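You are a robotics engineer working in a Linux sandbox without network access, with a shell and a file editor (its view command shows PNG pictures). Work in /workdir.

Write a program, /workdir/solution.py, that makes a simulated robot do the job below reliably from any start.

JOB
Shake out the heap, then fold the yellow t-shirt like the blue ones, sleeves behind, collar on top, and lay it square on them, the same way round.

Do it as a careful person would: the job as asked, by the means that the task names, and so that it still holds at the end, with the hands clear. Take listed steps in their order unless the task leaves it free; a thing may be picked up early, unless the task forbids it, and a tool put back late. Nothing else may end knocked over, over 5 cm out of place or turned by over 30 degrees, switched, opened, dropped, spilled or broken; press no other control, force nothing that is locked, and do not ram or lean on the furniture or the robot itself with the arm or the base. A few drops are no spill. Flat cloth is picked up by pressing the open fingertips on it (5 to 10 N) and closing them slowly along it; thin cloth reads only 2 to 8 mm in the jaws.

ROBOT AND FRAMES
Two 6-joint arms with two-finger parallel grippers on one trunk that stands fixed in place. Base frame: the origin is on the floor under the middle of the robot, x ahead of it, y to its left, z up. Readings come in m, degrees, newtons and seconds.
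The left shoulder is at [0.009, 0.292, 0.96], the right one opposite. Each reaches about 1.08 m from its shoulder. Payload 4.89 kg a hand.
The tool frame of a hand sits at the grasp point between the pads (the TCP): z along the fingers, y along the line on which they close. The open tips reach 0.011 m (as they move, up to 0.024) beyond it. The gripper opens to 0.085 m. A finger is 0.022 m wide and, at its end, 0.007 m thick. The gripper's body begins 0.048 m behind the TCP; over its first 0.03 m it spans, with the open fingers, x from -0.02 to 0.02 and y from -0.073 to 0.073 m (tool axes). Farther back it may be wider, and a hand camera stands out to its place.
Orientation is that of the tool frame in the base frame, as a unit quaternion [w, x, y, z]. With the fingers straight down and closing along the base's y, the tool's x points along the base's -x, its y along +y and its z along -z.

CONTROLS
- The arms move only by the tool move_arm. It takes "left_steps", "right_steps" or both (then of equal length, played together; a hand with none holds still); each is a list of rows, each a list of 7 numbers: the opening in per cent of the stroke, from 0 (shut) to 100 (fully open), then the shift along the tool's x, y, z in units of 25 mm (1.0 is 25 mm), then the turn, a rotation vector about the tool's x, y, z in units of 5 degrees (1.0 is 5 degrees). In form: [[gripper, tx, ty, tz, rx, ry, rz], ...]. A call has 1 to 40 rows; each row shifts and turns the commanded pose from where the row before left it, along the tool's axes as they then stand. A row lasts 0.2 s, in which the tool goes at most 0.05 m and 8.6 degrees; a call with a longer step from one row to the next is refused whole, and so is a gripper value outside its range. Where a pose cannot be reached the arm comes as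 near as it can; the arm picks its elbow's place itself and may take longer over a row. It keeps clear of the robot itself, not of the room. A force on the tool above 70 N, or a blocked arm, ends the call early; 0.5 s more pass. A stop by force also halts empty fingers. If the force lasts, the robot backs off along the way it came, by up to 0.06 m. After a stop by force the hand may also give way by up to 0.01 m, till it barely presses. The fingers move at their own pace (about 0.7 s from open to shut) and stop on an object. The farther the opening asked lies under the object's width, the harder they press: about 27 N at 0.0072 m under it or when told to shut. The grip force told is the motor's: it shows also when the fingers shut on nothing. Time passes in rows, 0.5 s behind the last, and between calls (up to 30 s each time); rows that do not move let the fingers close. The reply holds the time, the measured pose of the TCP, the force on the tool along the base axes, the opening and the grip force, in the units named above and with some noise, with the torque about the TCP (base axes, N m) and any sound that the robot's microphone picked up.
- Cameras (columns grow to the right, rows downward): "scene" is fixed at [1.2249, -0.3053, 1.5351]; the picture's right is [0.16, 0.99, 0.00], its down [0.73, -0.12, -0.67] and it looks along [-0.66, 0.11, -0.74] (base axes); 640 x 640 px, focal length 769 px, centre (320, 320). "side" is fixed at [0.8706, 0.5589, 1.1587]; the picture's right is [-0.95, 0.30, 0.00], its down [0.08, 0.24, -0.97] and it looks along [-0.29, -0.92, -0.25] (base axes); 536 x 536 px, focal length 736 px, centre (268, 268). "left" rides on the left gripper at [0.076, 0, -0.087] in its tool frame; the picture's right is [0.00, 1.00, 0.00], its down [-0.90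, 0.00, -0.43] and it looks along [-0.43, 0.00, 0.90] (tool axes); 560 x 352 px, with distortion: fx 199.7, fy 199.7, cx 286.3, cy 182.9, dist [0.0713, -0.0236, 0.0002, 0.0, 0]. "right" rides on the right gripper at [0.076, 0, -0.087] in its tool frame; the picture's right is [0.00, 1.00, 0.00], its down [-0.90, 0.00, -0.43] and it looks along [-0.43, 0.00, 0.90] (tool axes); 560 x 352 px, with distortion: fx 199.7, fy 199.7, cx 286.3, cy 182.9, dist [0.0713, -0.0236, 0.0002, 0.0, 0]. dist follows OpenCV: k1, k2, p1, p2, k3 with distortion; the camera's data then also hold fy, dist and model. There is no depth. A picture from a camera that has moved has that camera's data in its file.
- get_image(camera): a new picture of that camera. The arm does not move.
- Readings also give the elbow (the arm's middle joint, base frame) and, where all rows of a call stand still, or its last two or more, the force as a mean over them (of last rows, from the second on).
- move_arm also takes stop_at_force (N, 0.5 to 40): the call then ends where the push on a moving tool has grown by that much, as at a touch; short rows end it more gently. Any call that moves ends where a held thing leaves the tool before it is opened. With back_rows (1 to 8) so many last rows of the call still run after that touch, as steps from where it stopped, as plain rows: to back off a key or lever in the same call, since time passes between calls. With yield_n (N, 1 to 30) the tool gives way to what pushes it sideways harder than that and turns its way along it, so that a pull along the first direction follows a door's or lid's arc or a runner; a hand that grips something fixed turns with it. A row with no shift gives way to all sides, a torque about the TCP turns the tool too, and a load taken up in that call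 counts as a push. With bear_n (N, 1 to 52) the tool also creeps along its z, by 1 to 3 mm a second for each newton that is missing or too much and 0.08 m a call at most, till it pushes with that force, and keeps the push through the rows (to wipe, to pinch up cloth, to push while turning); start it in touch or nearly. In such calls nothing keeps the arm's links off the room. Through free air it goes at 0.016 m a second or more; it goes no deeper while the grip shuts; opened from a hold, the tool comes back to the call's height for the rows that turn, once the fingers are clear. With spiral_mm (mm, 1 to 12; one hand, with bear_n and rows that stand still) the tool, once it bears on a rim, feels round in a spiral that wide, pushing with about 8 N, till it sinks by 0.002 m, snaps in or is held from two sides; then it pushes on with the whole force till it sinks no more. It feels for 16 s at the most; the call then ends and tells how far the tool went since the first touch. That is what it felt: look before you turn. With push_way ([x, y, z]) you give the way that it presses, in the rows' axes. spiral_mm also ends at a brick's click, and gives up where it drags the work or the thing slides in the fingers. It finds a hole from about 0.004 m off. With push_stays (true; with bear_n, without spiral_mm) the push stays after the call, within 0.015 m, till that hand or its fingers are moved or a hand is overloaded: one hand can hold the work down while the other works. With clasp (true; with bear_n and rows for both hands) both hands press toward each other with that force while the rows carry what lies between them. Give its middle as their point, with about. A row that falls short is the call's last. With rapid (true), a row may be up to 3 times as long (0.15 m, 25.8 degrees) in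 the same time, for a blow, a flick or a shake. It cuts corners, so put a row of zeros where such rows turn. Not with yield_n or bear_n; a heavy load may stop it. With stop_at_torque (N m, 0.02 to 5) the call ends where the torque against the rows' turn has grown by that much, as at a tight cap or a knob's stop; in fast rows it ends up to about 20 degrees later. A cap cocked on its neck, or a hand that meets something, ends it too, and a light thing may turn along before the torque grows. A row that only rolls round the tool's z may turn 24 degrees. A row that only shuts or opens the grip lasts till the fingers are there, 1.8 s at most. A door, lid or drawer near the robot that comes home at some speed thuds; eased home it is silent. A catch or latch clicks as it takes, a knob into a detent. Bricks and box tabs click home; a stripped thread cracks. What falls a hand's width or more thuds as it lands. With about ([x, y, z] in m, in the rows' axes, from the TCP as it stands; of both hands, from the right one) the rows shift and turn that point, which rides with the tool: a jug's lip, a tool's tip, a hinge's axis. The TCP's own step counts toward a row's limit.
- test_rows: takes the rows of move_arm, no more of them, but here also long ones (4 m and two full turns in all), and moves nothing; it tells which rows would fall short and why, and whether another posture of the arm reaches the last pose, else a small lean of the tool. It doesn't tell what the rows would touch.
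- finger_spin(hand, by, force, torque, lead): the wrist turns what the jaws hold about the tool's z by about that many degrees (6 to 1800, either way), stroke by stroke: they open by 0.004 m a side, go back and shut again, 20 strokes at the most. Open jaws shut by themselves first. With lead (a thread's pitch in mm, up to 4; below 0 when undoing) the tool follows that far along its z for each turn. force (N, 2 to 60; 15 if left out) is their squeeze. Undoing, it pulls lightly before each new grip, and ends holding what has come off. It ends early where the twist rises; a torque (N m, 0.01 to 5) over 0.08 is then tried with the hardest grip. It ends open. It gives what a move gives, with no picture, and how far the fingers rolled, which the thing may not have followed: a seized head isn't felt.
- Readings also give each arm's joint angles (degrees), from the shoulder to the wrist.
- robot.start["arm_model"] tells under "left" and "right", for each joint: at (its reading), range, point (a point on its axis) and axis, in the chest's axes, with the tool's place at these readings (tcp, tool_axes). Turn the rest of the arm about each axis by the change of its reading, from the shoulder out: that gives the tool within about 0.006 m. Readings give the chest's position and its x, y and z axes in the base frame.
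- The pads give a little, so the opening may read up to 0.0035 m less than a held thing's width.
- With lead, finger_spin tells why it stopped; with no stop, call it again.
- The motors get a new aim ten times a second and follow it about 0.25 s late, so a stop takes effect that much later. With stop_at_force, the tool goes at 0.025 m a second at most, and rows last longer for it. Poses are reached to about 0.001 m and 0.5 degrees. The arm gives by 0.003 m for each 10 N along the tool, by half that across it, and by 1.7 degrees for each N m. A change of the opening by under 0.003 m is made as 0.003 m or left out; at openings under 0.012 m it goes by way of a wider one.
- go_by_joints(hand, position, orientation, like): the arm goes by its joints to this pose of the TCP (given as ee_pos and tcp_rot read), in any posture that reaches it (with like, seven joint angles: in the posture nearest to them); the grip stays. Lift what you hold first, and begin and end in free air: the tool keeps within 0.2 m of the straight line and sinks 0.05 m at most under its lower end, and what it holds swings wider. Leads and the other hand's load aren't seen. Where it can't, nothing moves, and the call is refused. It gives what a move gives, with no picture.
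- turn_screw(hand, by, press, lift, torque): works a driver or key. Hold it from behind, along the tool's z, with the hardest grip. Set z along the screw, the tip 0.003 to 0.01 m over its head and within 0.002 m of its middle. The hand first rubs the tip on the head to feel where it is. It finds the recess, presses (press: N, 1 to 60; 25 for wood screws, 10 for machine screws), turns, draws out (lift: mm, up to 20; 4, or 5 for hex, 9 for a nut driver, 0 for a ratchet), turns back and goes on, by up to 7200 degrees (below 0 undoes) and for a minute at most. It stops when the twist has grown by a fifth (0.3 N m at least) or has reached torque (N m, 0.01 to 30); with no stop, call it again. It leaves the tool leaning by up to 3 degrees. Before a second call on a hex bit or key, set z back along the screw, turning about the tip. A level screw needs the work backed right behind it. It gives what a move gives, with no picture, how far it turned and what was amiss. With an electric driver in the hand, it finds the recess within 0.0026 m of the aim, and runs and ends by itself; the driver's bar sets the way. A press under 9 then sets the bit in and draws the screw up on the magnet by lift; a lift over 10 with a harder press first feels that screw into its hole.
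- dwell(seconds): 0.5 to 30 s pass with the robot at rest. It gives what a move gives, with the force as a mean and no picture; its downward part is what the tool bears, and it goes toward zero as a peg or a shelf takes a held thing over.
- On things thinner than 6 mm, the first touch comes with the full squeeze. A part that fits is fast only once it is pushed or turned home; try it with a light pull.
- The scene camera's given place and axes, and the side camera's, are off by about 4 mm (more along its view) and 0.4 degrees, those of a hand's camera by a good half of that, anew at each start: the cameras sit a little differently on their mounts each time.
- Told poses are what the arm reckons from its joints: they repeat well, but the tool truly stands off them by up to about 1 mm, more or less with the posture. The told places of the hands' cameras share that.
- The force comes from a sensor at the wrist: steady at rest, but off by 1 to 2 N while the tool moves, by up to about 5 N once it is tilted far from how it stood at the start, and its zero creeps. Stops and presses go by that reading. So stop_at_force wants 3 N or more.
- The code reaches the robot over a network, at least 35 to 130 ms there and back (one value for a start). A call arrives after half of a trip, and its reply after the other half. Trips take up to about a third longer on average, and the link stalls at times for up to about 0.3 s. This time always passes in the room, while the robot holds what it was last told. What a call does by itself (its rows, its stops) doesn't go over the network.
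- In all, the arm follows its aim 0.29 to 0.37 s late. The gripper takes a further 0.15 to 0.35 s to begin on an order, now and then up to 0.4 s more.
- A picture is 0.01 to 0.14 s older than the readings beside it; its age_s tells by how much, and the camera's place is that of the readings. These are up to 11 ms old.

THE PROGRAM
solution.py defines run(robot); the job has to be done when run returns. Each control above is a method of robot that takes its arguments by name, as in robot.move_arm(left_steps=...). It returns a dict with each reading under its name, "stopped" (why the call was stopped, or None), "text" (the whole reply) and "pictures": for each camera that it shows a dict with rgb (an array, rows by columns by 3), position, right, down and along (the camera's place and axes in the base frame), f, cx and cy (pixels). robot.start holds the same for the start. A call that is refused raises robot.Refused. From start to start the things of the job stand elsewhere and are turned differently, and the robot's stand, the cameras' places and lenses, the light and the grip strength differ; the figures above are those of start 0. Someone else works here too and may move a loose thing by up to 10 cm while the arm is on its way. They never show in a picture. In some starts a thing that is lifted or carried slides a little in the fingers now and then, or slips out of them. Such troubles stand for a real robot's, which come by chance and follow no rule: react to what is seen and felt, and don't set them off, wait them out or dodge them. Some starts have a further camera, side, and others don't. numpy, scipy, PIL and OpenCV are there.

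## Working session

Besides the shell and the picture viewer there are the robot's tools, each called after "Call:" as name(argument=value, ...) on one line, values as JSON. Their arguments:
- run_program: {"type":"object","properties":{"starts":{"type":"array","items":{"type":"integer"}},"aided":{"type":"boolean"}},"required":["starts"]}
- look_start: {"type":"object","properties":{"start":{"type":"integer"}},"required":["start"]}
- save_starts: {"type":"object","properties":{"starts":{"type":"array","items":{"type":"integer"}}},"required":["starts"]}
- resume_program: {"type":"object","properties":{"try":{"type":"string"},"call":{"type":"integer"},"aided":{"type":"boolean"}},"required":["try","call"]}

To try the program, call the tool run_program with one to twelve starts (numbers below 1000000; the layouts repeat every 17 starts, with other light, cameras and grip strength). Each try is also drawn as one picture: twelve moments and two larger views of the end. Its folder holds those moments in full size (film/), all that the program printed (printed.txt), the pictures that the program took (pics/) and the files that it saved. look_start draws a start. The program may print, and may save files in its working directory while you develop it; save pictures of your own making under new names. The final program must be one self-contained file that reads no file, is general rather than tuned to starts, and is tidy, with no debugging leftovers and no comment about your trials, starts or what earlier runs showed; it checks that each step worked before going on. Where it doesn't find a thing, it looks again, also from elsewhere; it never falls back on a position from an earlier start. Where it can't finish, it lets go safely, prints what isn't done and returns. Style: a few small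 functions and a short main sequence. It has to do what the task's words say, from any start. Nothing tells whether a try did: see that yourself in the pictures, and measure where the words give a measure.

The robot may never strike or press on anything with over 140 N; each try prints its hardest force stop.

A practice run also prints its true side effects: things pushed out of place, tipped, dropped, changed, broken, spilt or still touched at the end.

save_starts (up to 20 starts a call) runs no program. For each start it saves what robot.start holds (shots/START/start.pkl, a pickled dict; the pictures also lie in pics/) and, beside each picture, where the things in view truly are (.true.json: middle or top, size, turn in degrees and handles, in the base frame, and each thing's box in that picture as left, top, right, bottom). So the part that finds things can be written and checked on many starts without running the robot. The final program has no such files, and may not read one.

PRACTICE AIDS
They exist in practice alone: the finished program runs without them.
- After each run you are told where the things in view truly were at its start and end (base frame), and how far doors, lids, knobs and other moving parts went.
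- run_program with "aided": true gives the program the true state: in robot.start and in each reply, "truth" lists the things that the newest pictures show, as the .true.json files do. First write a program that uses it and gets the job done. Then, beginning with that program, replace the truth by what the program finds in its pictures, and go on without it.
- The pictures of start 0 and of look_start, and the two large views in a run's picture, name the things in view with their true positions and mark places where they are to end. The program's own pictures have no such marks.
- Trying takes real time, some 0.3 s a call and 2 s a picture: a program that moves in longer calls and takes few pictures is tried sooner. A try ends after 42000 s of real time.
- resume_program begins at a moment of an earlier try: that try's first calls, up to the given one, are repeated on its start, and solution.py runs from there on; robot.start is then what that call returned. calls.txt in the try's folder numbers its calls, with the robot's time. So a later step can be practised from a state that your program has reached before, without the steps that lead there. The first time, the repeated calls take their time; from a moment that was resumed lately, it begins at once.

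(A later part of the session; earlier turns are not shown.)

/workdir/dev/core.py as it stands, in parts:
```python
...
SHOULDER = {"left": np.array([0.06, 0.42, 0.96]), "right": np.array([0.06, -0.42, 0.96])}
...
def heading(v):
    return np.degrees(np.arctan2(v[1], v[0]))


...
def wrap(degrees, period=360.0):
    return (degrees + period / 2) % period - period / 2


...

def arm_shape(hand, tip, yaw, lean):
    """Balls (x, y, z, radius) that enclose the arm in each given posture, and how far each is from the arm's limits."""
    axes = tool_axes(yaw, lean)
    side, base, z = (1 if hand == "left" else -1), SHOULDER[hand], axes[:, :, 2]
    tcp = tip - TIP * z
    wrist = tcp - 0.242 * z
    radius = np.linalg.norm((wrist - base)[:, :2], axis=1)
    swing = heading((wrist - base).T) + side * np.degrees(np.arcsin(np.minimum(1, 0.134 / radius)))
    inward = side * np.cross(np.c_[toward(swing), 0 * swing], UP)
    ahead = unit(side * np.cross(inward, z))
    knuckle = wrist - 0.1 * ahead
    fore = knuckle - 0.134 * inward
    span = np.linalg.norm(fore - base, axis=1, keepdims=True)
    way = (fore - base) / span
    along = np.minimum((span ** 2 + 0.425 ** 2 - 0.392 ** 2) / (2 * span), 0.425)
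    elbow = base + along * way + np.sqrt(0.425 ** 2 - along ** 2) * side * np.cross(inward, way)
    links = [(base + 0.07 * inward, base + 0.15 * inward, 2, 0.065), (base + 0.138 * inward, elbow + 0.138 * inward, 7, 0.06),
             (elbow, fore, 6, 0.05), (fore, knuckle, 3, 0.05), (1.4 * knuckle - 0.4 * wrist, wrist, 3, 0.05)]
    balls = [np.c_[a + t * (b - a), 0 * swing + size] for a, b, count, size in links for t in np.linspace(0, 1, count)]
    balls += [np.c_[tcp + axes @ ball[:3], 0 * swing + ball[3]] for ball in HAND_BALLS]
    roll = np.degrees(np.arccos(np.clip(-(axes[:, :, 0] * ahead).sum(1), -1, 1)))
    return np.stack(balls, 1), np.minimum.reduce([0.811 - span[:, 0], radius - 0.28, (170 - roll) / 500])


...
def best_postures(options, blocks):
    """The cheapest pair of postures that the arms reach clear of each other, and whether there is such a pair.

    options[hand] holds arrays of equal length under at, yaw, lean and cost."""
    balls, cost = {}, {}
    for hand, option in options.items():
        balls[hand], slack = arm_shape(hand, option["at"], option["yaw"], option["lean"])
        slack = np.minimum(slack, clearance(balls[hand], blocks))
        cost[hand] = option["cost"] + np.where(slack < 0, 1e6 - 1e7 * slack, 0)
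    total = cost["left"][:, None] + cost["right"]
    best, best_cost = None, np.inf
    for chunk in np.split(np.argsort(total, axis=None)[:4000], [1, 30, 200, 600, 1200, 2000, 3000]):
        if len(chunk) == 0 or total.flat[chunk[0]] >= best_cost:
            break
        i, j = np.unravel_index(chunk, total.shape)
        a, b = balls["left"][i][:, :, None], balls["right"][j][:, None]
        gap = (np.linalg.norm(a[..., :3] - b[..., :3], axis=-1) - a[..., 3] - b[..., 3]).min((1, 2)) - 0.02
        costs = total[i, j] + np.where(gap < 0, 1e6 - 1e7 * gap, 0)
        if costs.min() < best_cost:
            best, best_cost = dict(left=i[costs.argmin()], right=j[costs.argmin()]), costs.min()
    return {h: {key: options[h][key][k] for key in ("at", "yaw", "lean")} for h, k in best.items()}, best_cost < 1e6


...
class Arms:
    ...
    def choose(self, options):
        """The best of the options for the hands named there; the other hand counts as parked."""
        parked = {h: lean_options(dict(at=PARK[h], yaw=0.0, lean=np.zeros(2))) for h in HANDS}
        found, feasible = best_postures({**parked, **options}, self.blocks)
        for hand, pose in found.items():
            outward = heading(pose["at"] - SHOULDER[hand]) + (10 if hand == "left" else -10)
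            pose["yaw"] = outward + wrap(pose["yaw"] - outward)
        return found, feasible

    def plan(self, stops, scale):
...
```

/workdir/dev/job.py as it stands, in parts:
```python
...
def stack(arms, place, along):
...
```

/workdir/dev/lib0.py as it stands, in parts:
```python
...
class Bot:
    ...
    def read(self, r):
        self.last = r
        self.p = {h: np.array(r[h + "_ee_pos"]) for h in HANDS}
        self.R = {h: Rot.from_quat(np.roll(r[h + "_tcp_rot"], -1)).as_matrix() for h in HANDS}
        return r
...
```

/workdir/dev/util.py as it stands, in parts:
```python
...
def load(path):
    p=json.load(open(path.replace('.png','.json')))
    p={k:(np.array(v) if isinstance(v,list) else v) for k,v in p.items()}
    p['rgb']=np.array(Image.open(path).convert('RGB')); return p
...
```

View /tmp/a.png

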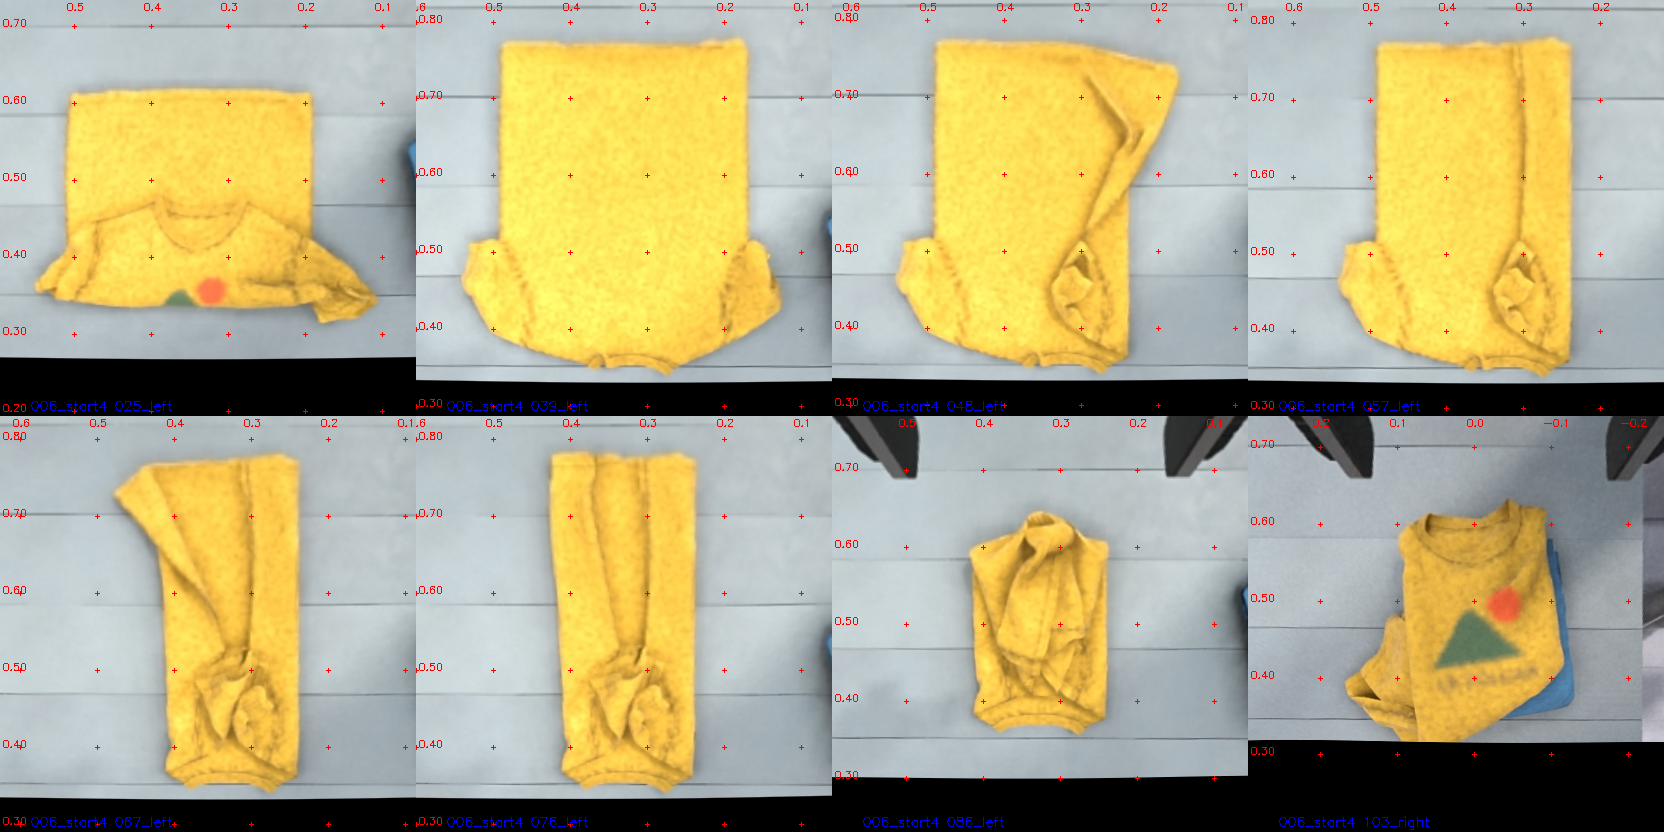

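View /tmp/b.png

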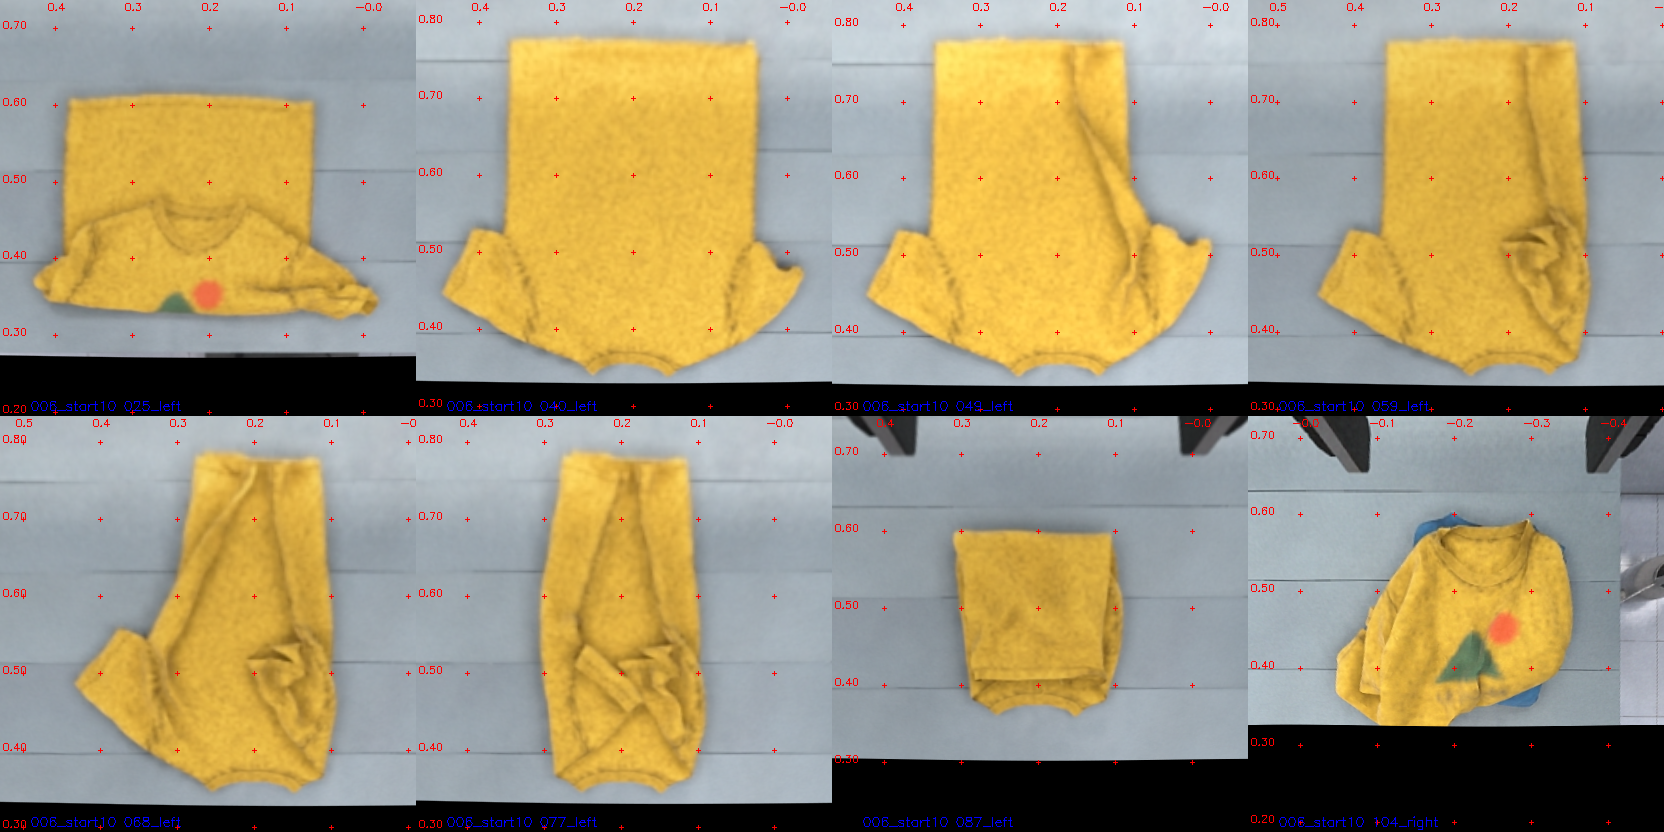

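View /tmp/c.png

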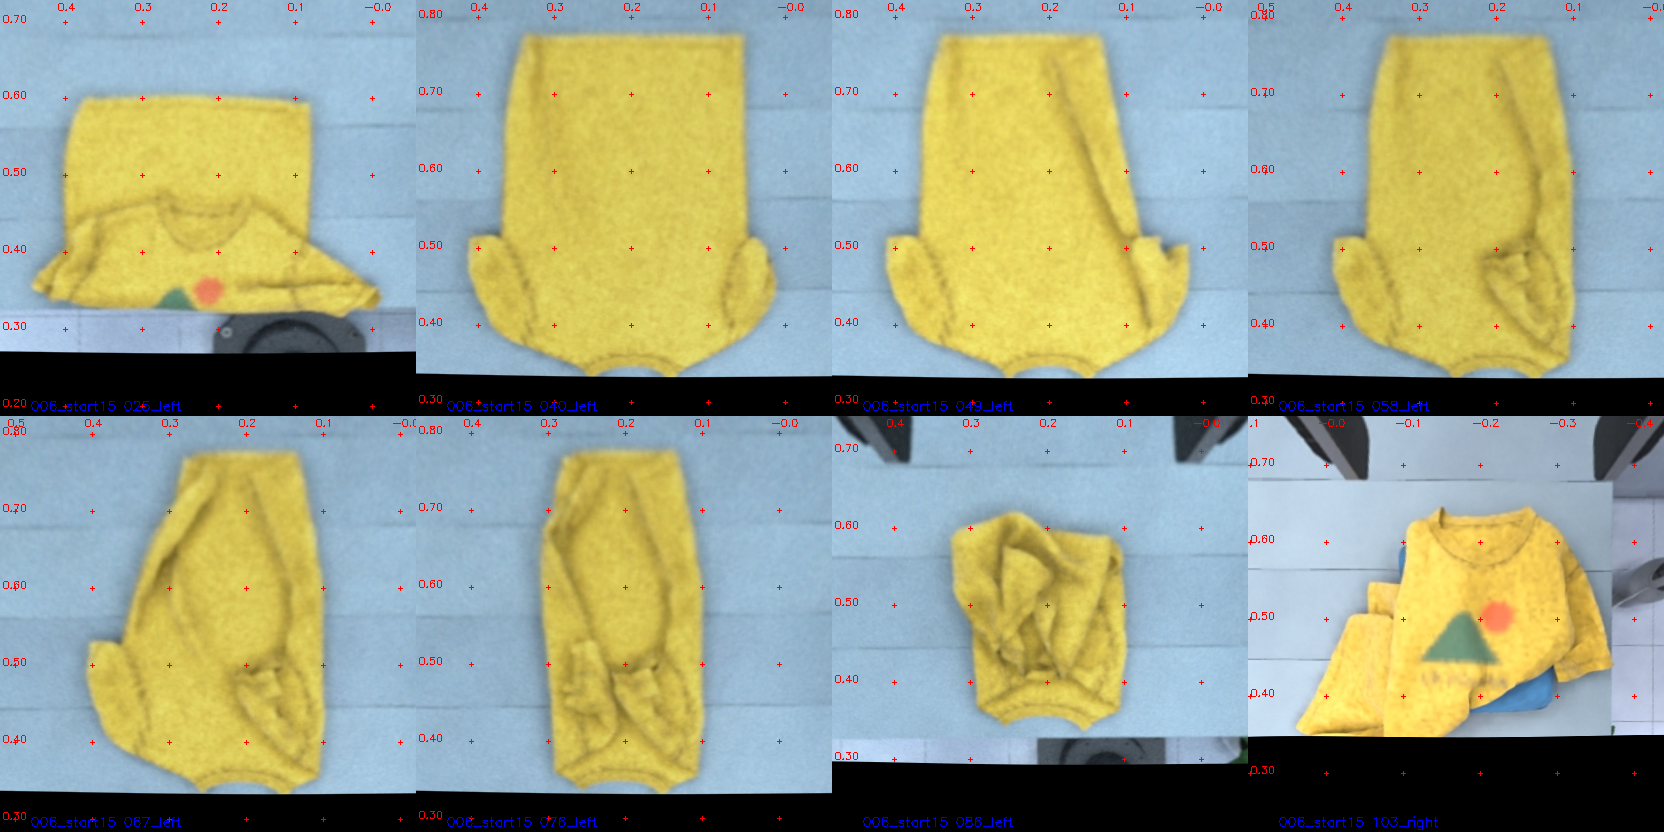

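```bash
cd /workdir; for s in 4 10 15; do echo == $s; grep truth runs/006_start$s/log.txt | sed -e "s/'own_corners.*'lies_open/ lies_open/" | cut -c1-150 | tail -n 16; done; grep -v truth runs/006_start10/log.txt | cut -c1-220 | tail -n 24; grep "joint 6" runs/006_start12/log.txt | cut -c200-900; tail -n 3 runs/006_start0/calls.txt | cut -c1-600
```

```text
== 4
   truth left {'centre': [0.762, -0.004, 0.772], 'top_z': 0.851,  lies_open': 0.2, 'neck': [0.84, -0.042, 0.745]}
   truth right {'centre': [0.762, -0.004, 0.772], 'top_z': 0.851,  lies_open': 0.2, 'neck': [0.84, -0.042, 0.745]}
   truth left {'centre': [0.432, 0.349, 0.746], 'top_z': 0.773,  lies_open': 0.65, 'neck': [0.466, 0.339, 0.746]}
   truth left {'centre': [0.546, 0.332, 0.745], 'top_z': 0.776,  lies_open': 0.94, 'neck': [0.35, 0.328, 0.742]}
   truth left {'centre': [0.544, 0.355, 0.747], 'top_z': 0.781,  lies_open': 0.77, 'neck': [0.35, 0.328, 0.742]}
   truth left {'centre': [0.547, 0.359, 0.746], 'top_z': 0.781,  lies_open': 0.74, 'neck': [0.351, 0.328, 0.742]}
   truth left {'centre': [0.549, 0.331, 0.748], 'top_z': 0.783,  lies_open': 0.53, 'neck': [0.35, 0.328, 0.742]}
   truth left {'centre': [0.551, 0.329, 0.748], 'top_z': 0.783,  lies_open': 0.53, 'neck': [0.351, 0.328, 0.742]}
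   truth left {'centre': [0.506, 0.326, 0.756], 'top_z': 0.802,  lies_open': 0.29, 'neck': [0.366, 0.328, 0.742]}
   truth right {'centre': [0.506, 0.326, 0.756], 'top_z': 0.802,  lies_open': 0.29, 'neck': [0.366, 0.328, 0.742]}
   truth left {'centre': [0.551, 0.333, 0.899], 'top_z': 1.073,  lies_open': 0.15, 'neck': [0.519, 0.334, 1.05]}
   truth scene {'centre': [0.371, 0.002, 0.904], 'top_z': 1.07,  lies_open': 0.21, 'neck': [0.333, -0.037, 1.047]}
   truth scene {'centre': [0.448, 0.008, 0.79], 'top_z': 0.82,  lies_open': 0.3, 'neck': [0.54, -0.001, 0.798]}
   truth right {'centre': [0.449, 0.008, 0.79], 'top_z': 0.82,  lies_open': 0.34, 'neck': [0.591, -0.001, 0.777]}
   truth left {'centre': [0.449, 0.008, 0.79], 'top_z': 0.82,  lies_open': 0.34, 'neck': [0.591, -0.001, 0.777]}
   truth scene {'centre': [0.449, 0.008, 0.79], 'top_z': 0.82,  lies_open': 0.34, 'neck': [0.591, -0.001, 0.777]}
== 10
   truth left {'centre': [0.816, -0.246, 0.772], 'top_z': 0.851,  lies_open': 0.21, 'neck': [0.896, -0.282, 0.745]}
   truth right {'centre': [0.816, -0.246, 0.772], 'top_z': 0.851,  lies_open': 0.21, 'neck': [0.896, -0.282, 0.745]}
   truth left {'centre': [0.431, 0.23, 0.747], 'top_z': 0.772,  lies_open': 0.64, 'neck': [0.47, 0.217, 0.746]}
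   truth left {'centre': [0.553, 0.211, 0.744], 'top_z': 0.77,  lies_open': 0.95, 'neck': [0.359, 0.212, 0.742]}
   truth left {'centre': [0.559, 0.219, 0.746], 'top_z': 0.771,  lies_open': 0.82, 'neck': [0.362, 0.206, 0.742]}
   truth left {'centre': [0.559, 0.23, 0.746], 'top_z': 0.775,  lies_open': 0.76, 'neck': [0.362, 0.205, 0.742]}
   truth left {'centre': [0.562, 0.222, 0.747], 'top_z': 0.774,  lies_open': 0.65, 'neck': [0.362, 0.207, 0.742]}
   truth left {'centre': [0.56, 0.202, 0.748], 'top_z': 0.775,  lies_open': 0.54, 'neck': [0.362, 0.207, 0.742]}
   truth left {'centre': [0.5, 0.205, 0.753], 'top_z': 0.781,  lies_open': 0.3, 'neck': [0.377, 0.209, 0.742]}
   truth right {'centre': [0.5, 0.205, 0.753], 'top_z': 0.781,  lies_open': 0.3, 'neck': [0.377, 0.209, 0.742]}
   truth left {'centre': [0.551, 0.205, 0.868], 'top_z': 1.061,  lies_open': 0.2, 'neck': [0.513, 0.206, 1.052]}
   truth scene {'centre': [0.374, -0.175, 0.875], 'top_z': 1.061,  lies_open': 0.22, 'neck': [0.34, -0.205, 1.053]}
   truth scene {'centre': [0.429, -0.193, 0.786], 'top_z': 0.829,  lies_open': 0.34, 'neck': [0.551, -0.238, 0.799]}
   truth right {'centre': [0.428, -0.193, 0.785], 'top_z': 0.829,  lies_open': 0.36, 'neck': [0.57, -0.239, 0.788]}
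   truth left {'centre': [0.428, -0.193, 0.785], 'top_z': 0.829,  lies_open': 0.36, 'neck': [0.57, -0.239, 0.788]}
   truth scene {'centre': [0.428, -0.193, 0.785], 'top_z': 0.829,  lies_open': 0.36, 'neck': [0.57, -0.239, 0.788]}
== 15
   truth left {'centre': [0.859, -0.206, 0.772], 'top_z': 0.851,  lies_open': 0.2, 'neck': [0.929, -0.258, 0.745]}
   truth right {'centre': [0.859, -0.206, 0.772], 'top_z': 0.851,  lies_open': 0.2, 'neck': [0.929, -0.258, 0.745]}
   truth left {'centre': [0.424, 0.237, 0.747], 'top_z': 0.773,  lies_open': 0.61, 'neck': [0.467, 0.218, 0.746]}
   truth left {'centre': [0.547, 0.211, 0.745], 'top_z': 0.777,  lies_open': 0.9, 'neck': [0.349, 0.203, 0.742]}
   truth left {'centre': [0.547, 0.217, 0.746], 'top_z': 0.776,  lies_open': 0.81, 'neck': [0.35, 0.203, 0.742]}
   truth left {'centre': [0.547, 0.23, 0.746], 'top_z': 0.778,  lies_open': 0.74, 'neck': [0.35, 0.203, 0.742]}
   truth left {'centre': [0.549, 0.226, 0.747], 'top_z': 0.778,  lies_open': 0.66, 'neck': [0.352, 0.206, 0.742]}
   truth left {'centre': [0.548, 0.208, 0.749], 'top_z': 0.785,  lies_open': 0.53, 'neck': [0.351, 0.206, 0.742]}
   truth left {'centre': [0.492, 0.21, 0.754], 'top_z': 0.793,  lies_open': 0.33, 'neck': [0.359, 0.205, 0.742]}
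   truth right {'centre': [0.492, 0.21, 0.754], 'top_z': 0.793,  lies_open': 0.33, 'neck': [0.359, 0.205, 0.742]}
   truth left {'centre': [0.531, 0.209, 0.874], 'top_z': 1.067,  lies_open': 0.22, 'neck': [0.496, 0.207, 1.061]}
   truth scene {'centre': [0.402, -0.156, 0.879], 'top_z': 1.066,  lies_open': 0.32, 'neck': [0.374, -0.208, 1.06]}
   truth scene {'centre': [0.466, -0.168, 0.78], 'top_z': 0.815,  lies_open': 0.45, 'neck': [0.582, -0.199, 0.8]}
   truth right {'centre': [0.467, -0.168, 0.779], 'top_z': 0.816,  lies_open': 0.48, 'neck': [0.619, -0.198, 0.778]}
   truth left {'centre': [0.467, -0.168, 0.779], 'top_z': 0.816,  lies_open': 0.48, 'neck': [0.619, -0.198, 0.778]}
   truth scene {'centre': [0.467, -0.168, 0.779], 'top_z': 0.816,  lies_open': 0.48, 'neck': [0.619, -0.198, 0.778]}
[ 2113s  117.2]  6r l:[0.464, 0.401, 0.742] y-0 l[0, 0] w1.9 F[-0.2, 0.1, 6.6] 
[ 2179s  120.3] 12r l:[0.461, 0.188, 0.759] y-0 l[0, 25] w1.9 F[-2.0, -0.6, -0.5] 
[ 2219s  122.4]  7r l:[0.461, 0.154, 0.819] y-0 l[0, 25] w18.0 F[-1.7, -0.2, -0.6] 
[ 2226s  124.9]  9r l:[0.583, 0.201, 1.187] y-0 l[-2, 0] w85.2 F[-0.5, 0.0, -0.1] r:[0.45, -0.35, 1.1] y-0 l[0, 0] w85.2 F[-0.2, 0.1, -0.4] 
half 0.42815406230443864 {'left': array([0.789, 0.263]), 'right': array([0.781, 0.139])} 0.026689555848020907
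[ 2237s  128.8] 15r l:[0.776, 0.263, 0.811] y-90 l[0, 0] w33.6 F[-0.3, 0.5, 0.4] r:[0.767, 0.139, 0.812] y90 l[0, 0] w34.3 F[0.1, 0.4, -0.4] 
[ 2253s  130.3]  4r l:[0.776, 0.263, 0.743] y-90 l[0, 0] w33.6 F[-0.2, 0.9, 3.8] r:[0.768, 0.139, 0.743] y90 l[0, 0] w34.3 F[0.3, 0.3, 3.7] 
[ 2325s  132.2]  6r l:[0.763, 0.262, 0.744] y-90 l[0, 0] w3.6 F[1.5, 0.3, 6.2] r:[0.754, 0.139, 0.744] y90 l[0, 0] w4.0 F[1.4, -0.3, 5.8] 
[ 2419s  135.0] 10r l:[0.643, 0.263, 0.883] y-90 l[0, 0] w3.6 F[-0.3, 0.0, -0.2] r:[0.635, 0.139, 0.883] y90 l[0, 0] w4.0 F[0.0, 0.5, -0.5] 
[ 2515s  137.7] 10r l:[0.44, 0.264, 0.76] y-90 l[0, 0] w3.6 F[-1.4, -0.3, 0.9] r:[0.433, 0.141, 0.759] y90 l[0, 0] w4.0 F[-0.3, -0.1, 0.3] 
[ 2554s  139.8]  7r l:[0.406, 0.265, 0.819] y-90 l[0, 0] w18.4 F[-0.5, -0.1, -0.1] r:[0.399, 0.14, 0.819] y90 l[0, 0] w18.0 F[-0.1, 0.1, -0.2] 
[ 2563s  144.0] 13r l:[0.541, 0.202, 1.04] y0 l[-7, 0] w85.2 F[-0.8, 0.0, -0.7] r:[0.45, -0.351, 1.099] y0 l[0, 0] w84.8 F[0.0, 0.3, -0.9] 
[ 2574s  148.6] 14r l:[0.45, 0.8, 1.1] y0 l[0, 0] w85.2 F[-0.6, 0.4, -0.4] r:[0.526, -0.214, 1.042] y0 l[-4, 0] w84.8 F[-0.3, 0.2, -0.4] 
packet [0.485 0.199] [0.226 0.206] pile [ 0.473 -0.233] [ 0.989 -0.149]
[ 2583s  153.2] 14r l:[0.38, 0.264, 0.815] y-90 l[8, 0] w37.9 F[0.1, 0.2, 0.6] r:[0.383, 0.137, 0.816] y90 l[8, 0] w37.9 F[-0.2, -0.2, 0.0] 
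[ 2596s  154.7]  4r l:[0.38, 0.263, 0.746] y-90 l[8, 0] w37.9 F[-0.4, -0.1, 0.2] r:[0.383, 0.137, 0.747] y90 l[8, 0] w37.9 F[-0.5, -0.4, 0.6] 
[ 2650s  157.4]  6r l:[0.399, 0.263, 0.742] y-90 l[8, 0] w1.9 F[-0.6, -0.4, 6.0] r:[0.401, 0.138, 0.743] y90 l[8, 0] w2.4 F[-0.8, -0.3, 3.9] 
[ 2698s  159.9]  9r l:[0.518, 0.263, 1.05] y-90 l[0, 0] w1.9 F[-0.1, 0.2, -0.8] r:[0.52, 0.136, 1.052] y90 l[0, 0] w2.4 F[-0.3, 0.5, -0.1] 
[ 2753s  163.6] 10r l:[0.354, -0.151, 1.051] y-99 l[0, 0] w1.9 F[-0.4, -0.3, 0.0] r:[0.335, -0.276, 1.051] y81 l[0, 0] w2.4 F[0.0, 0.5, -0.7] 
[ 2826s  166.9]  7r l:[0.433, -0.163, 0.914] y-99 l[-11, 2] w1.9 F[-1.3, 0.0, -0.5] r:[0.413, -0.288, 0.912] y81 l[-11, 2] w2.4 F[0.2, 0.7, -0.9] 
[ 2881s  168.9]  7r l:[0.564, -0.183, 0.794] y-99 l[-25, 4] w1.9 F[-2.5, -0.3, -0.9] r:[0.543, -0.307, 0.791] y81 l[-25, 4] w2.4 F[0.0, 1.3, -0.7] 
[ 2921s  171.1]  7r l:[0.606, -0.189, 0.853] y-99 l[-24, 0] w26.0 F[-2.1, 0.2, -1.1] r:[0.585, -0.313, 0.852] y81 l[-25, 4] w26.4 F[0.8, 1.6, -1.7] 
[ 2934s  177.4] 23r l:[0.448, 0.799, 1.099] y0 l[0, 0] w84.8 F[-0.9, -0.3, -0.7] r:[0.521, -0.234, 0.982] y0 l[-4, 0] w85.2 F[0.0, 0.4, -0.7] 
[ 2946s  182.8] 19r l:[0.539, -0.029, 0.87] y0 l[-7, -56] w84.8 F[2.6, 2.0, 0.0] r:[0.449, -0.35, 1.099] y-0 l[0, 0] w85.2 F[-0.2, -0.1, -0.6] 
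n: row 6 (row 6: joint 6 at its end (1 is at the shoulder); short by 0.011 m and 8.0 degrees)
8 11.9 s move_arm
9 11.9 s get_image
10 12.0 s get_image
```

View /workdir/runs/006_start0/film.png

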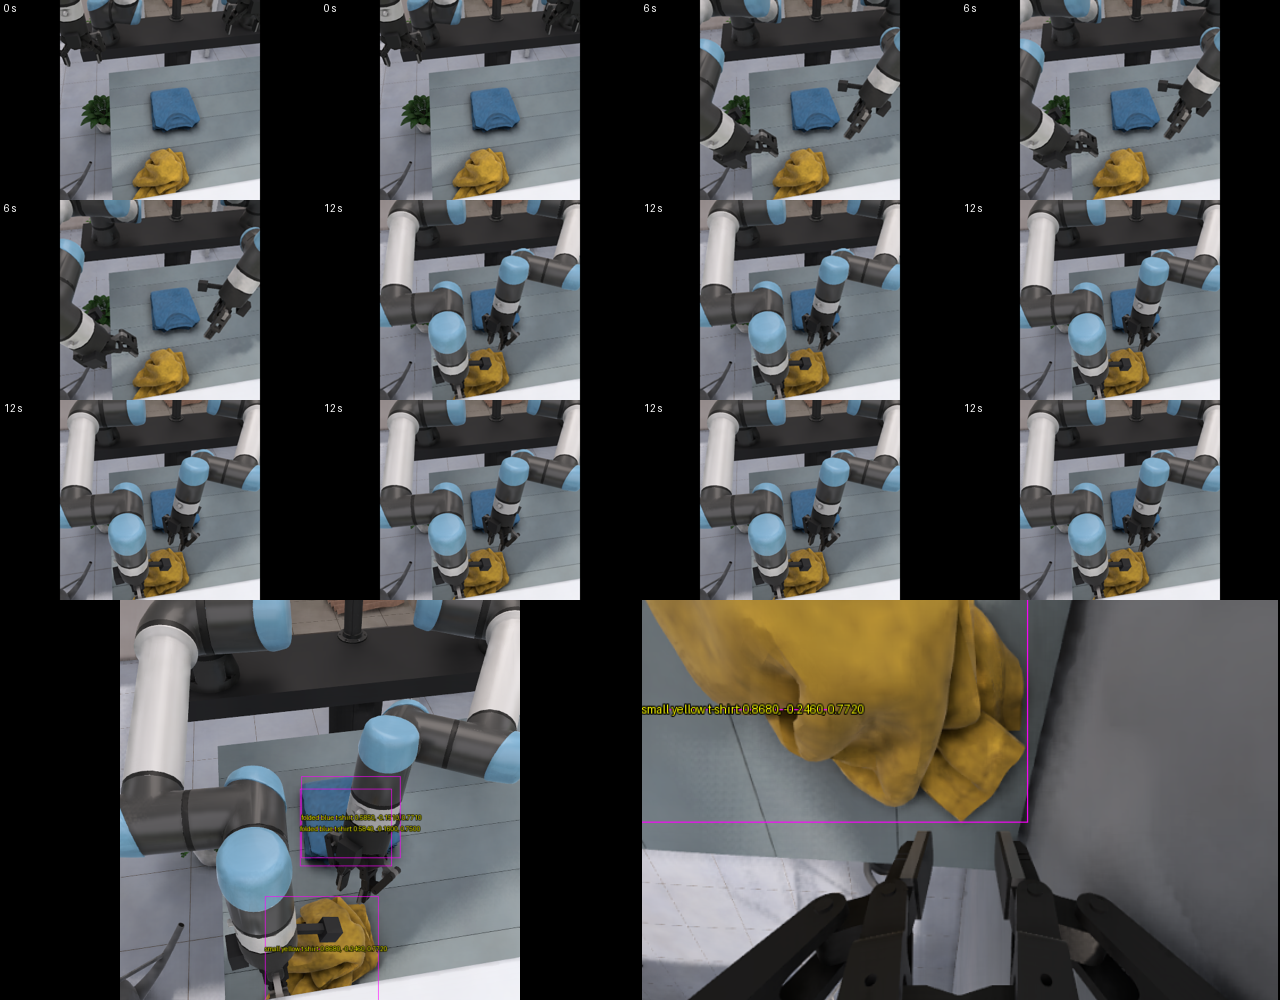

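```bash
cd /workdir/runs; python3 -c "
import cv2,numpy as np
fs=['006_start4/pics/097_scene.png','006_start10/pics/098_scene.png','006_start15/pics/097_scene.png','006_start4/pics/100_scene.png','006_start10/pics/101_scene.png','006_start15/pics/100_scene.png']
ims=[cv2.resize(cv2.imread(f),(520,520)) for f in fs]
cv2.imwrite('/tmp/a.png',np.vstack([np.hstack(ims[:3]),np.hstack(ims[3:])]))
"; python3 -c "
import pickle
s=pickle.load(open('/workdir/shots/0/start.pkl','rb'))
for h in ('left','right'):
    m=s['arm_model'][h]
    print(m if not isinstance(m,dict) else {k:v for k,v in m.items()})
"
```

```text
{'at': [21.78, 13.06, 0.0, 82.08, 95.07, 89.94, 21.74], 'range': [[-170.0, 170.0], [-95.0, 112.0], [0.0, 0.0], [2.0, 164.0], [-66.0, 273.0], [-170.0, 170.0], [-175.0, 175.0]], 'point': [[0.06, 0.42, 0.0], [0.0088, 0.2919, 0.0], [0.0088, 0.2919, 0.0], [0.1466, 0.3779, 0.414], [0.5091, 0.233, 0.3789], [0.462, 0.115, 0.3789], [0.5547, 0.0779, 0.2788]], 'axis': [[0.0, 0.0, -1.0], [0.3711, 0.9286, 0.0], [0.0, 0.0, 0.0], [0.3711, 0.9286, 0.0], [-0.3711, -0.9286, 0.0], [0.9286, -0.3711, -0.0012], [0.0015, 0.0005, 1.0]], 'slides': [False, False, False, False, False, False, False], 'tcp': [0.5545, 0.0778, 0.1368], 'tool_axes': [[-1.0, 0.0007, 0.0015], [0.0007, 1.0, -0.0005], [-0.0015, -0.0005, -1.0]]}
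{'at': [-17.15, 5.83, 0.0, 93.81, 99.69, 89.95, -17.08], 'range': [[-170.0, 170.0], [-95.0, 112.0], [0.0, 0.0], [2.0, 164.0], [-66.0, 273.0], [-170.0, 170.0], [-175.0, 175.0]], 'point': [[0.06, -0.42, 0.0], [0.1007, -0.2881, 0.0], [0.1007, -0.2881, 0.0], [0.1033, -0.4261, 0.4228], [0.4726, -0.54, 0.3571], [0.5101, -0.4187, 0.3571], [0.6057, -0.4481, 0.2572]], 'axis': [[0.0, 0.0, 1.0], [0.2949, 0.9555, 0.0], [0.0, 0.0, 0.0], [0.2949, 0.9555, 0.0], [-0.2949, -0.9555, 0.0], [-0.9555, 0.2949, -0.0009], [0.0011, 0.0006, -1.0]], 'slides': [False, False, False, False, False, False, False], 'tcp': [0.6059, -0.448, 0.1152], 'tool_axes': [[-1.0, 0.0012, -0.0011], [0.0012, 1.0, 0.0006], [0.0011, 0.0006, -1.0]]}
```

View /tmp/a.png

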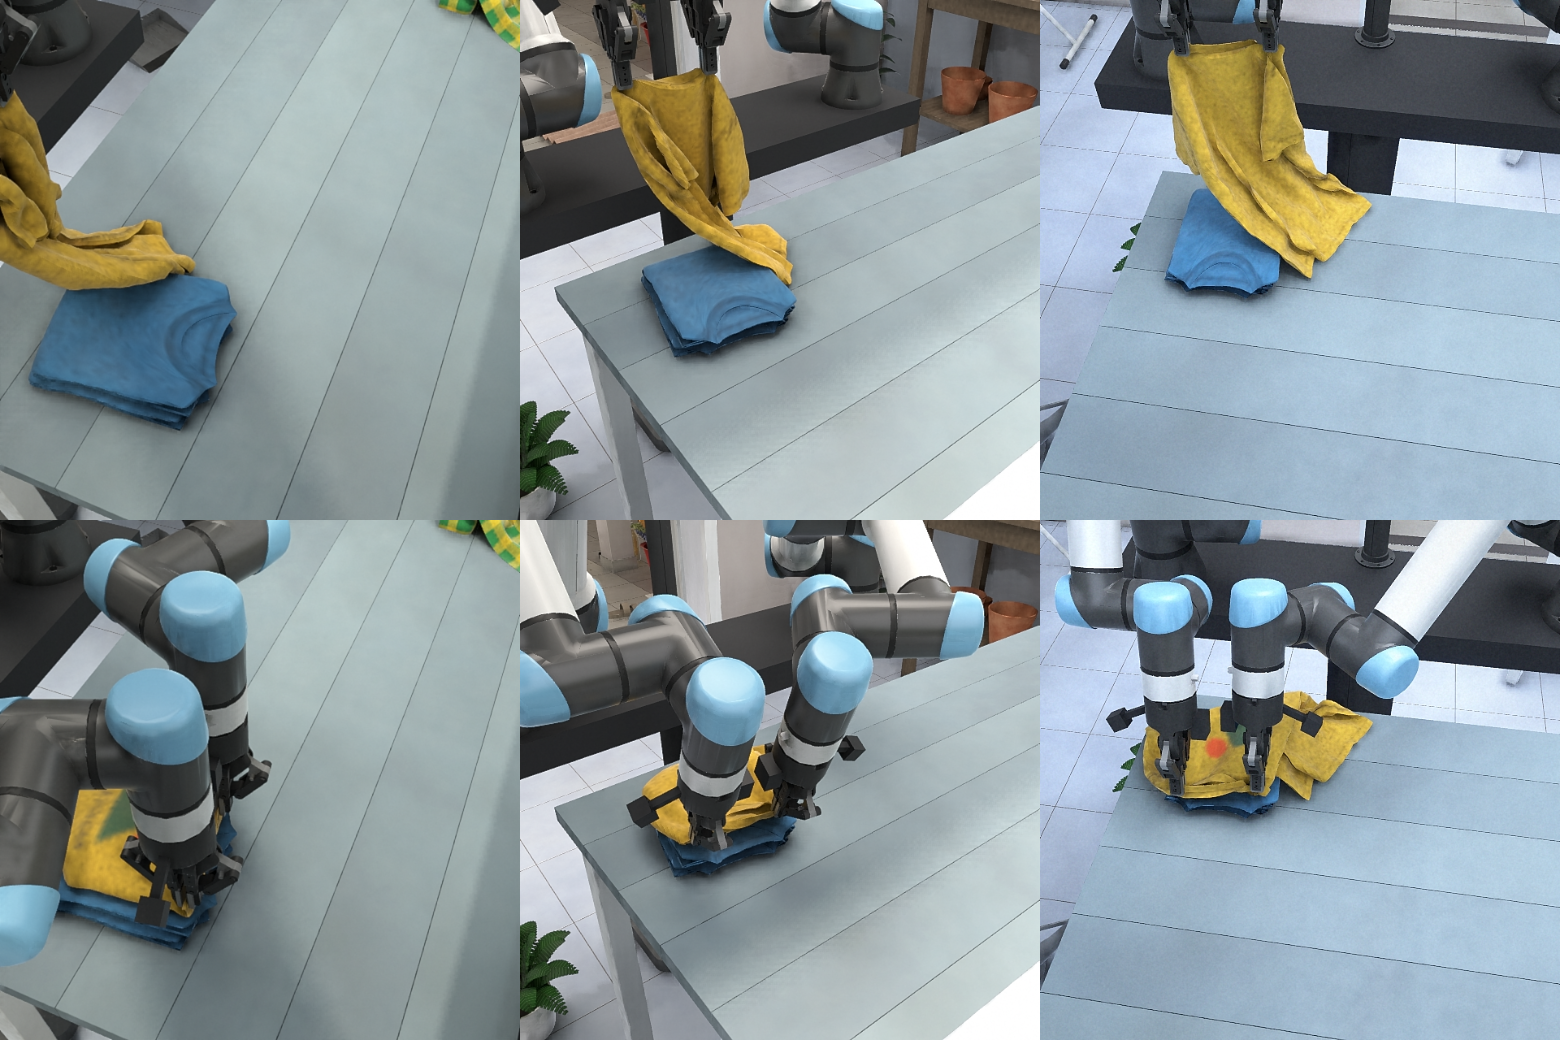

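```bash
cd /workdir; grep -n get_image runs/006_start4/calls.txt | tr '\n' ';'; echo; cat dev/mock2.py; cat dev/mockall.py; cat dev/util.py
```

```text
2:2 2.3 s get_image;3:3 2.5 s get_image;5:5 5.3 s get_image;6:6 5.4 s get_image;19:19 39.2 s get_image;29:29 64.9 s get_image;36:36 80.5 s get_image;43:43 94.1 s get_image;50:50 109.0 s get_image;57:57 122.7 s get_image;65:65 141.0 s get_image;67:67 145.3 s get_image;72:72 156.7 s get_image;74:74 159.7 s get_image;77:77 165.4 s get_image;80:80 172.3 s get_image;82:82 176.4 s get_image;83:83 176.6 s get_image;
"""offline dry run with flat decals for the cloth"""
import pickle, json, sys, time, numpy as np, cv2
from scipy.spatial.transform import Rotation as Rot
class Refused(Exception): pass
HALF=np.array([(0,.16),(.25,.16),(.25,.2),(.32,.205),(.38,.15),(.43,.06),(.415,0)])
FLAT=np.vstack([HALF,HALF[-2::-1]*[1,-1]])
FLOP=np.array([(0,.16),(.22,.16),(.24,.22),(.29,.22),(.29,-.22),(.24,-.22),(.22,-.16),(0,-.16)])
class Mock:
    Refused=Refused
    def __init__(s,n,mod):
        s.start=pickle.load(open(f'/workdir/shots/{n}/start.pkl','rb')); s.mod=mod
        seen={}
        for c in ['scene','left','right','side']:
            for th in json.load(open(f'/workdir/shots/{n}/pics/000_{c}.true.json'))['things']: seen[(th['name'],tuple(th['centre']))]=th
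        s.th=list(seen.values()); s.r=dict(s.start); s.r['pictures']={}
        y=s.th[0]; c=np.array(y['centre'][:2]); oc=np.array(y['own_corners'])[:,:2]
        d=(oc[2]-oc[3])/np.linalg.norm(oc[2]-oc[3]); n_=np.array([-d[1],d[0]]); A=oc[2]+.025*d; B=oc[3]-.025*d
        s.poly=np.array([A,A-.06*d+.06*n_,A-.1*d+.09*n_,B+.1*d+.09*n_,B+.06*d+.06*n_,B,B+.06*d-.06*n_,B+.1*d-.09*n_,A-.1*d-.09*n_,A-.06*d-.06*n_]); s.releases=0
        s.pile=[t for t in s.th if 'blue' in t['name']][0]; s.collar=None
    def move_arm(s,left_steps=None,right_steps=None,rapid=False,**kw):
        r=dict(s.r); r['stopped']=None; rel=False
        for h,rows in (('left',left_steps),('right',right_steps)):
            if not rows: continue
            assert len(rows)<=40
            p=np.array(r[h+'_ee_pos']); R=Rot.from_quat(np.roll(r[h+'_tcp_rot'],-1)).as_matrix()
            taut='stop_at_force' in kw and np.linalg.norm(np.array(s.r['left_ee_pos'])-s.r['right_ee_pos'])>0.36
            if taut: rows=rows[:1]; r['stopped']='force'
            r[h+'_ft_force']=[0,(-3 if h=='left' else 3)*int(taut),0]
            for i,row in enumerate(rows):
                k=3 if rapid else 1
                assert np.linalg.norm(row[1:4])<=2*k and np.linalg.norm(row[4:])*5<=8.6*k and 0<=row[0]<=100,row
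                p=p+R@np.array(row[1:4])*0.025; R=R@Rot.from_rotvec(np.array(row[4:])*5,degrees=True).as_matrix()
            if r[h+'_width']<0.005 and rows[-1][0]>10: rel=True
            r[h+'_width']=max(0.004,rows[-1][0]*0.00085)
            r[h+'_ee_pos']=p.tolist(); r[h+'_tcp_rot']=np.roll(Rot.from_matrix(R).as_quat(),1).tolist(); n=len(rows)
        if rel: s.released((np.array(s.r['left_ee_pos'])+s.r['right_ee_pos'])[:2]/2)
        r['clock']+=0.2*n+0.6; s.r=r; return r
    def released(s,m):
        s.releases+=1
        if s.releases==1: s.poly=FLOP*[-1,1]+m+[0.25,0]
        if s.releases==2: s.origin=m+[0.026,0]; s.poly=FLAT*[-1,1]+s.origin
        if s.releases in (4,6):
            k=-1 if s.releases==4 else 1; v=(s.poly[:,1]-s.origin[1])*k; s.poly[:,1]=s.origin[1]+k*np.minimum(v,0.09)
        if s.releases==7: s.poly[:,0]=np.minimum(s.poly[:,0],s.origin[0]-0.2); s.poly[:,0]+=max(0,0.8-s.origin[0]); s.z=0.75
    def get_image(s,camera):
        if camera not in('left','right'): return dict(s.r,pictures={camera:s.start['pictures'][camera]})
        p=np.array(s.r[camera+'_ee_pos']); R=Rot.from_quat(np.roll(s.r[camera+'_tcp_rot'],-1)).as_matrix()
        pic=dict(s.start['pictures'][camera],position=p+R@[.076,0,-.087],right=R@[0,1,0],down=R@[-.9023,0,-.4311],along=R@[-.4311,0,.9023])
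        im=np.full((352,560,3),(130,150,155),np.uint8)
        from util import project
        def draw(poly,z,col):
            pts=np.vstack([np.linspace(a,b,20) for a,b in zip(poly,np.roll(poly,-1,0))])
            u,v=project(pic,np.c_[pts,np.full(len(pts),z)])
            ok=u>-9e3
            if ok.sum()>2: cv2.fillPoly(im,[np.rint(np.c_[u,v][ok]*16).astype(np.int32)],col,cv2.LINE_AA,4)
        a=np.radians(s.pile['yaw']+90); M=np.array([[np.cos(a),np.sin(a)],[-np.sin(a),np.cos(a)]])
        draw(np.array([(-.112,-.088),(.10,-.088),(.10,.088),(-.112,.088)])@M+s.pile['centre'][:2],.782,(60,125,185))
        draw(np.array([(.05,-.04),(.06,-.04),(.06,.04),(.05,.04)])@M+s.pile['centre'][:2],.782,(40,95,150))
        draw(s.poly,getattr(s,'z',.742),(220,170,50)); pic['rgb']=im
        return dict(s.r,pictures={camera:pic})
if __name__=='__main__':
    for n in sys.argv[1:]:
        mod={}; exec(open('/workdir/solution.py').read(),mod)
        if 'V' in mod: mod['V']['echo']=True
        t=time.time(); m=Mock(int(n),mod); print('START',n); mod['run'](m); print('END clock',round(m.r['clock']),'cpu',round(time.time()-t,1))
import sys,io,contextlib
from mock2 import *
for n in map(int,sys.argv[1:]):
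    mod={}; exec(open('/workdir/solution.py').read(),mod); mod['VARIANTS'].setdefault(n,mod['VARIANTS'].get(16,{}))
    mod['V']['echo']=True; m=Mock(n,mod); b=io.StringIO()
    try:
        with contextlib.redirect_stdout(b): mod['run'](m)
    except Exception:
        import traceback; traceback.print_exc()
    L=b.getvalue().split('\n'); open(f'/tmp/m{n}.txt','w').write(b.getvalue().replace(' F[0, 0, 0]',''))
    inf=[l for l in L if 'infeas' in l]
    print('START',n,round(m.r['clock']),[l[:60] for l in L if any(k in l for k in ('trouble','lane ','hem end'))],len(inf),inf[:1],inf[-1:])
import numpy as np, cv2, json, pickle
from PIL import Image
def project(pic, P):
    P=np.asarray(P,float); d=P-np.asarray(pic['position'])
    x=d@np.asarray(pic['right']); y=d@np.asarray(pic['down']); z=d@np.asarray(pic['along'])
    zz=np.maximum(z,1e-3); a=x/zz; b=y/zz
    ok=z>0.02
    if 'dist' in pic:
        k1,k2,p1,p2,k3=pic['dist']; r2=a*a+b*b
        ok&=r2<3.0
        g=1+k1*r2+k2*r2**2+k3*r2**3
        a,b=a*g+2*p1*a*b+p2*(r2+2*a*a), b*g+p1*(r2+2*b*b)+2*p2*a*b
    u=pic['f']*a+pic['cx']; v=pic.get('fy',pic['f'])*b+pic['cy']
    return np.where(ok,u,-1e4),np.where(ok,v,-1e4)
def top(pic,z=0.74,x0=0.1,x1=1.15,y0=-0.6,y1=1.2,res=0.002):
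    # image: up = +x, left = +y
    xs=np.arange(x1,x0,-res); ys=np.arange(y1,y0,-res)
    X,Y=np.meshgrid(xs,ys,indexing='ij')
    u,v=project(pic,np.stack([X,Y,np.full_like(X,z)],-1))
    return cv2.remap(pic['rgb'],u.astype(np.float32),v.astype(np.float32),cv2.INTER_LINEAR)
def grid(im,x0=0.1,x1=1.15,y0=-0.6,y1=1.2,res=0.002,step=0.1):
    im=im.copy()
    for x in np.arange(np.ceil(x0/step)*step,x1,step):
        r=int(round((x1-x)/res)); 
        cv2.putText(im,f'{x:.2f}',(2,r),0,0.35,(255,0,0),1)
        for y in np.arange(np.ceil(y0/step)*step,y1,step):
            c=int(round((y1-y)/res)); cv2.drawMarker(im,(c,r),(255,0,0),cv2.MARKER_CROSS,5,1)
    for y in np.arange(np.ceil(y0/step)*step,y1,step):
        c=int(round((y1-y)/res)); cv2.putText(im,f'{y:.1f}',(c-8,10),0,0.35,(255,0,0),1)
    return im
def load(path):
    p=json.load(open(path.replace('.png','.json')))
    p={k:(np.array(v) if isinstance(v,list) else v) for k,v in p.items()}
    p['rgb']=np.array(Image.open(path).convert('RGB')); return p
def montage(ims,cols,path,scale=1):
    h=max(i.shape[0] for i in ims); w=max(i.shape[1] for i in ims)
    rows=(len(ims)+cols-1)//cols
    M=np.zeros((rows*h,cols*w,3),np.uint8)
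    for k,i in enumerate(ims):
        if i.ndim==2: i=np.dstack([i]*3)
        M[k//cols*h:k//cols*h+i.shape[0],k%cols*w:k%cols*w+i.shape[1]]=i
    if scale!=1: M=cv2.resize(M,None,fx=scale,fy=scale,interpolation=cv2.INTER_AREA if scale<1 else cv2.INTER_CUBIC)
    Image.fromarray(M).save(path)
```

```bash
cd /workdir/dev; cp job.py old_job2.py; python3 - <<'E'
import re
s=open('core.py').read()
s=s.replace("""    roll = np.degrees(np.arccos(np.clip(-(axes[:, :, 0] * ahead).sum(1), -1, 1)))
    return np.stack(balls, 1), np.minimum.reduce([0.811 - span[:, 0], radius - 0.28, (170 - roll) / 500])""",
"""    roll = heading([-(axes[:, :, k] * ahead).sum(1) for k in (0, 1)])
    roll = yaw - swing + wrap(roll - yaw + swing)
    return np.stack(balls, 1), np.minimum.reduce([0.811 - span[:, 0], radius - 0.28, (170 - np.abs(roll)) / 500])""")
s=s.replace("""        found, feasible = best_postures({**parked, **options}, self.blocks)
        for hand, pose in found.items():
            outward = heading(pose["at"] - SHOULDER[hand]) + (10 if hand == "left" else -10)
            pose["yaw"] = outward + wrap(pose["yaw"] - outward)
        return found, feasible
""","""        for hand, option in options.items():
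            outward = heading((option["at"] - SHOULDER[hand]).T) + (10 if hand == "left" else -10)
            option["yaw"] = outward + wrap(option["yaw"] - outward)
        return best_postures({**parked, **options}, self.blocks)
""")
open('core.py','w').write(s)
E
python3 - <<'E'
import numpy as np
m={}; exec(open('core.py').read().replace("    return np.stack(balls, 1), np.minimum","    print('roll',roll,'swing',swing)\n    return np.stack(balls, 1), np.minimum"),m)
f=m['arm_shape']
f('right',np.array([[0.606,-0.448,1.05]]*3),np.array([0.,40,-60]),np.zeros((3,2)))
f('left',np.array([[0.554,0.078,1.07]]*3),np.array([0.,40,-60]),np.zeros((3,2)))
f('right',np.array([[0.337,0.422,1.15],[0.441,0.423,1.05],[0.606,0.443,0.747]]),np.array([-120.,-120,-120]),np.array([[-35,45],[-24,36],[12,22]]))
E
```

```text
roll [ 17.1233679  57.1233679 -42.8766321] swing [-17.1233679 -17.1233679 -17.1233679]
roll [ 21.80845629  61.80845629 -38.19154371] swing [-21.80845629 -21.80845629 -21.80845629]
roll [-176.52945613 -170.31830308 -169.89832898] swing [48.29106966 45.95905733 48.7408944 ]
```

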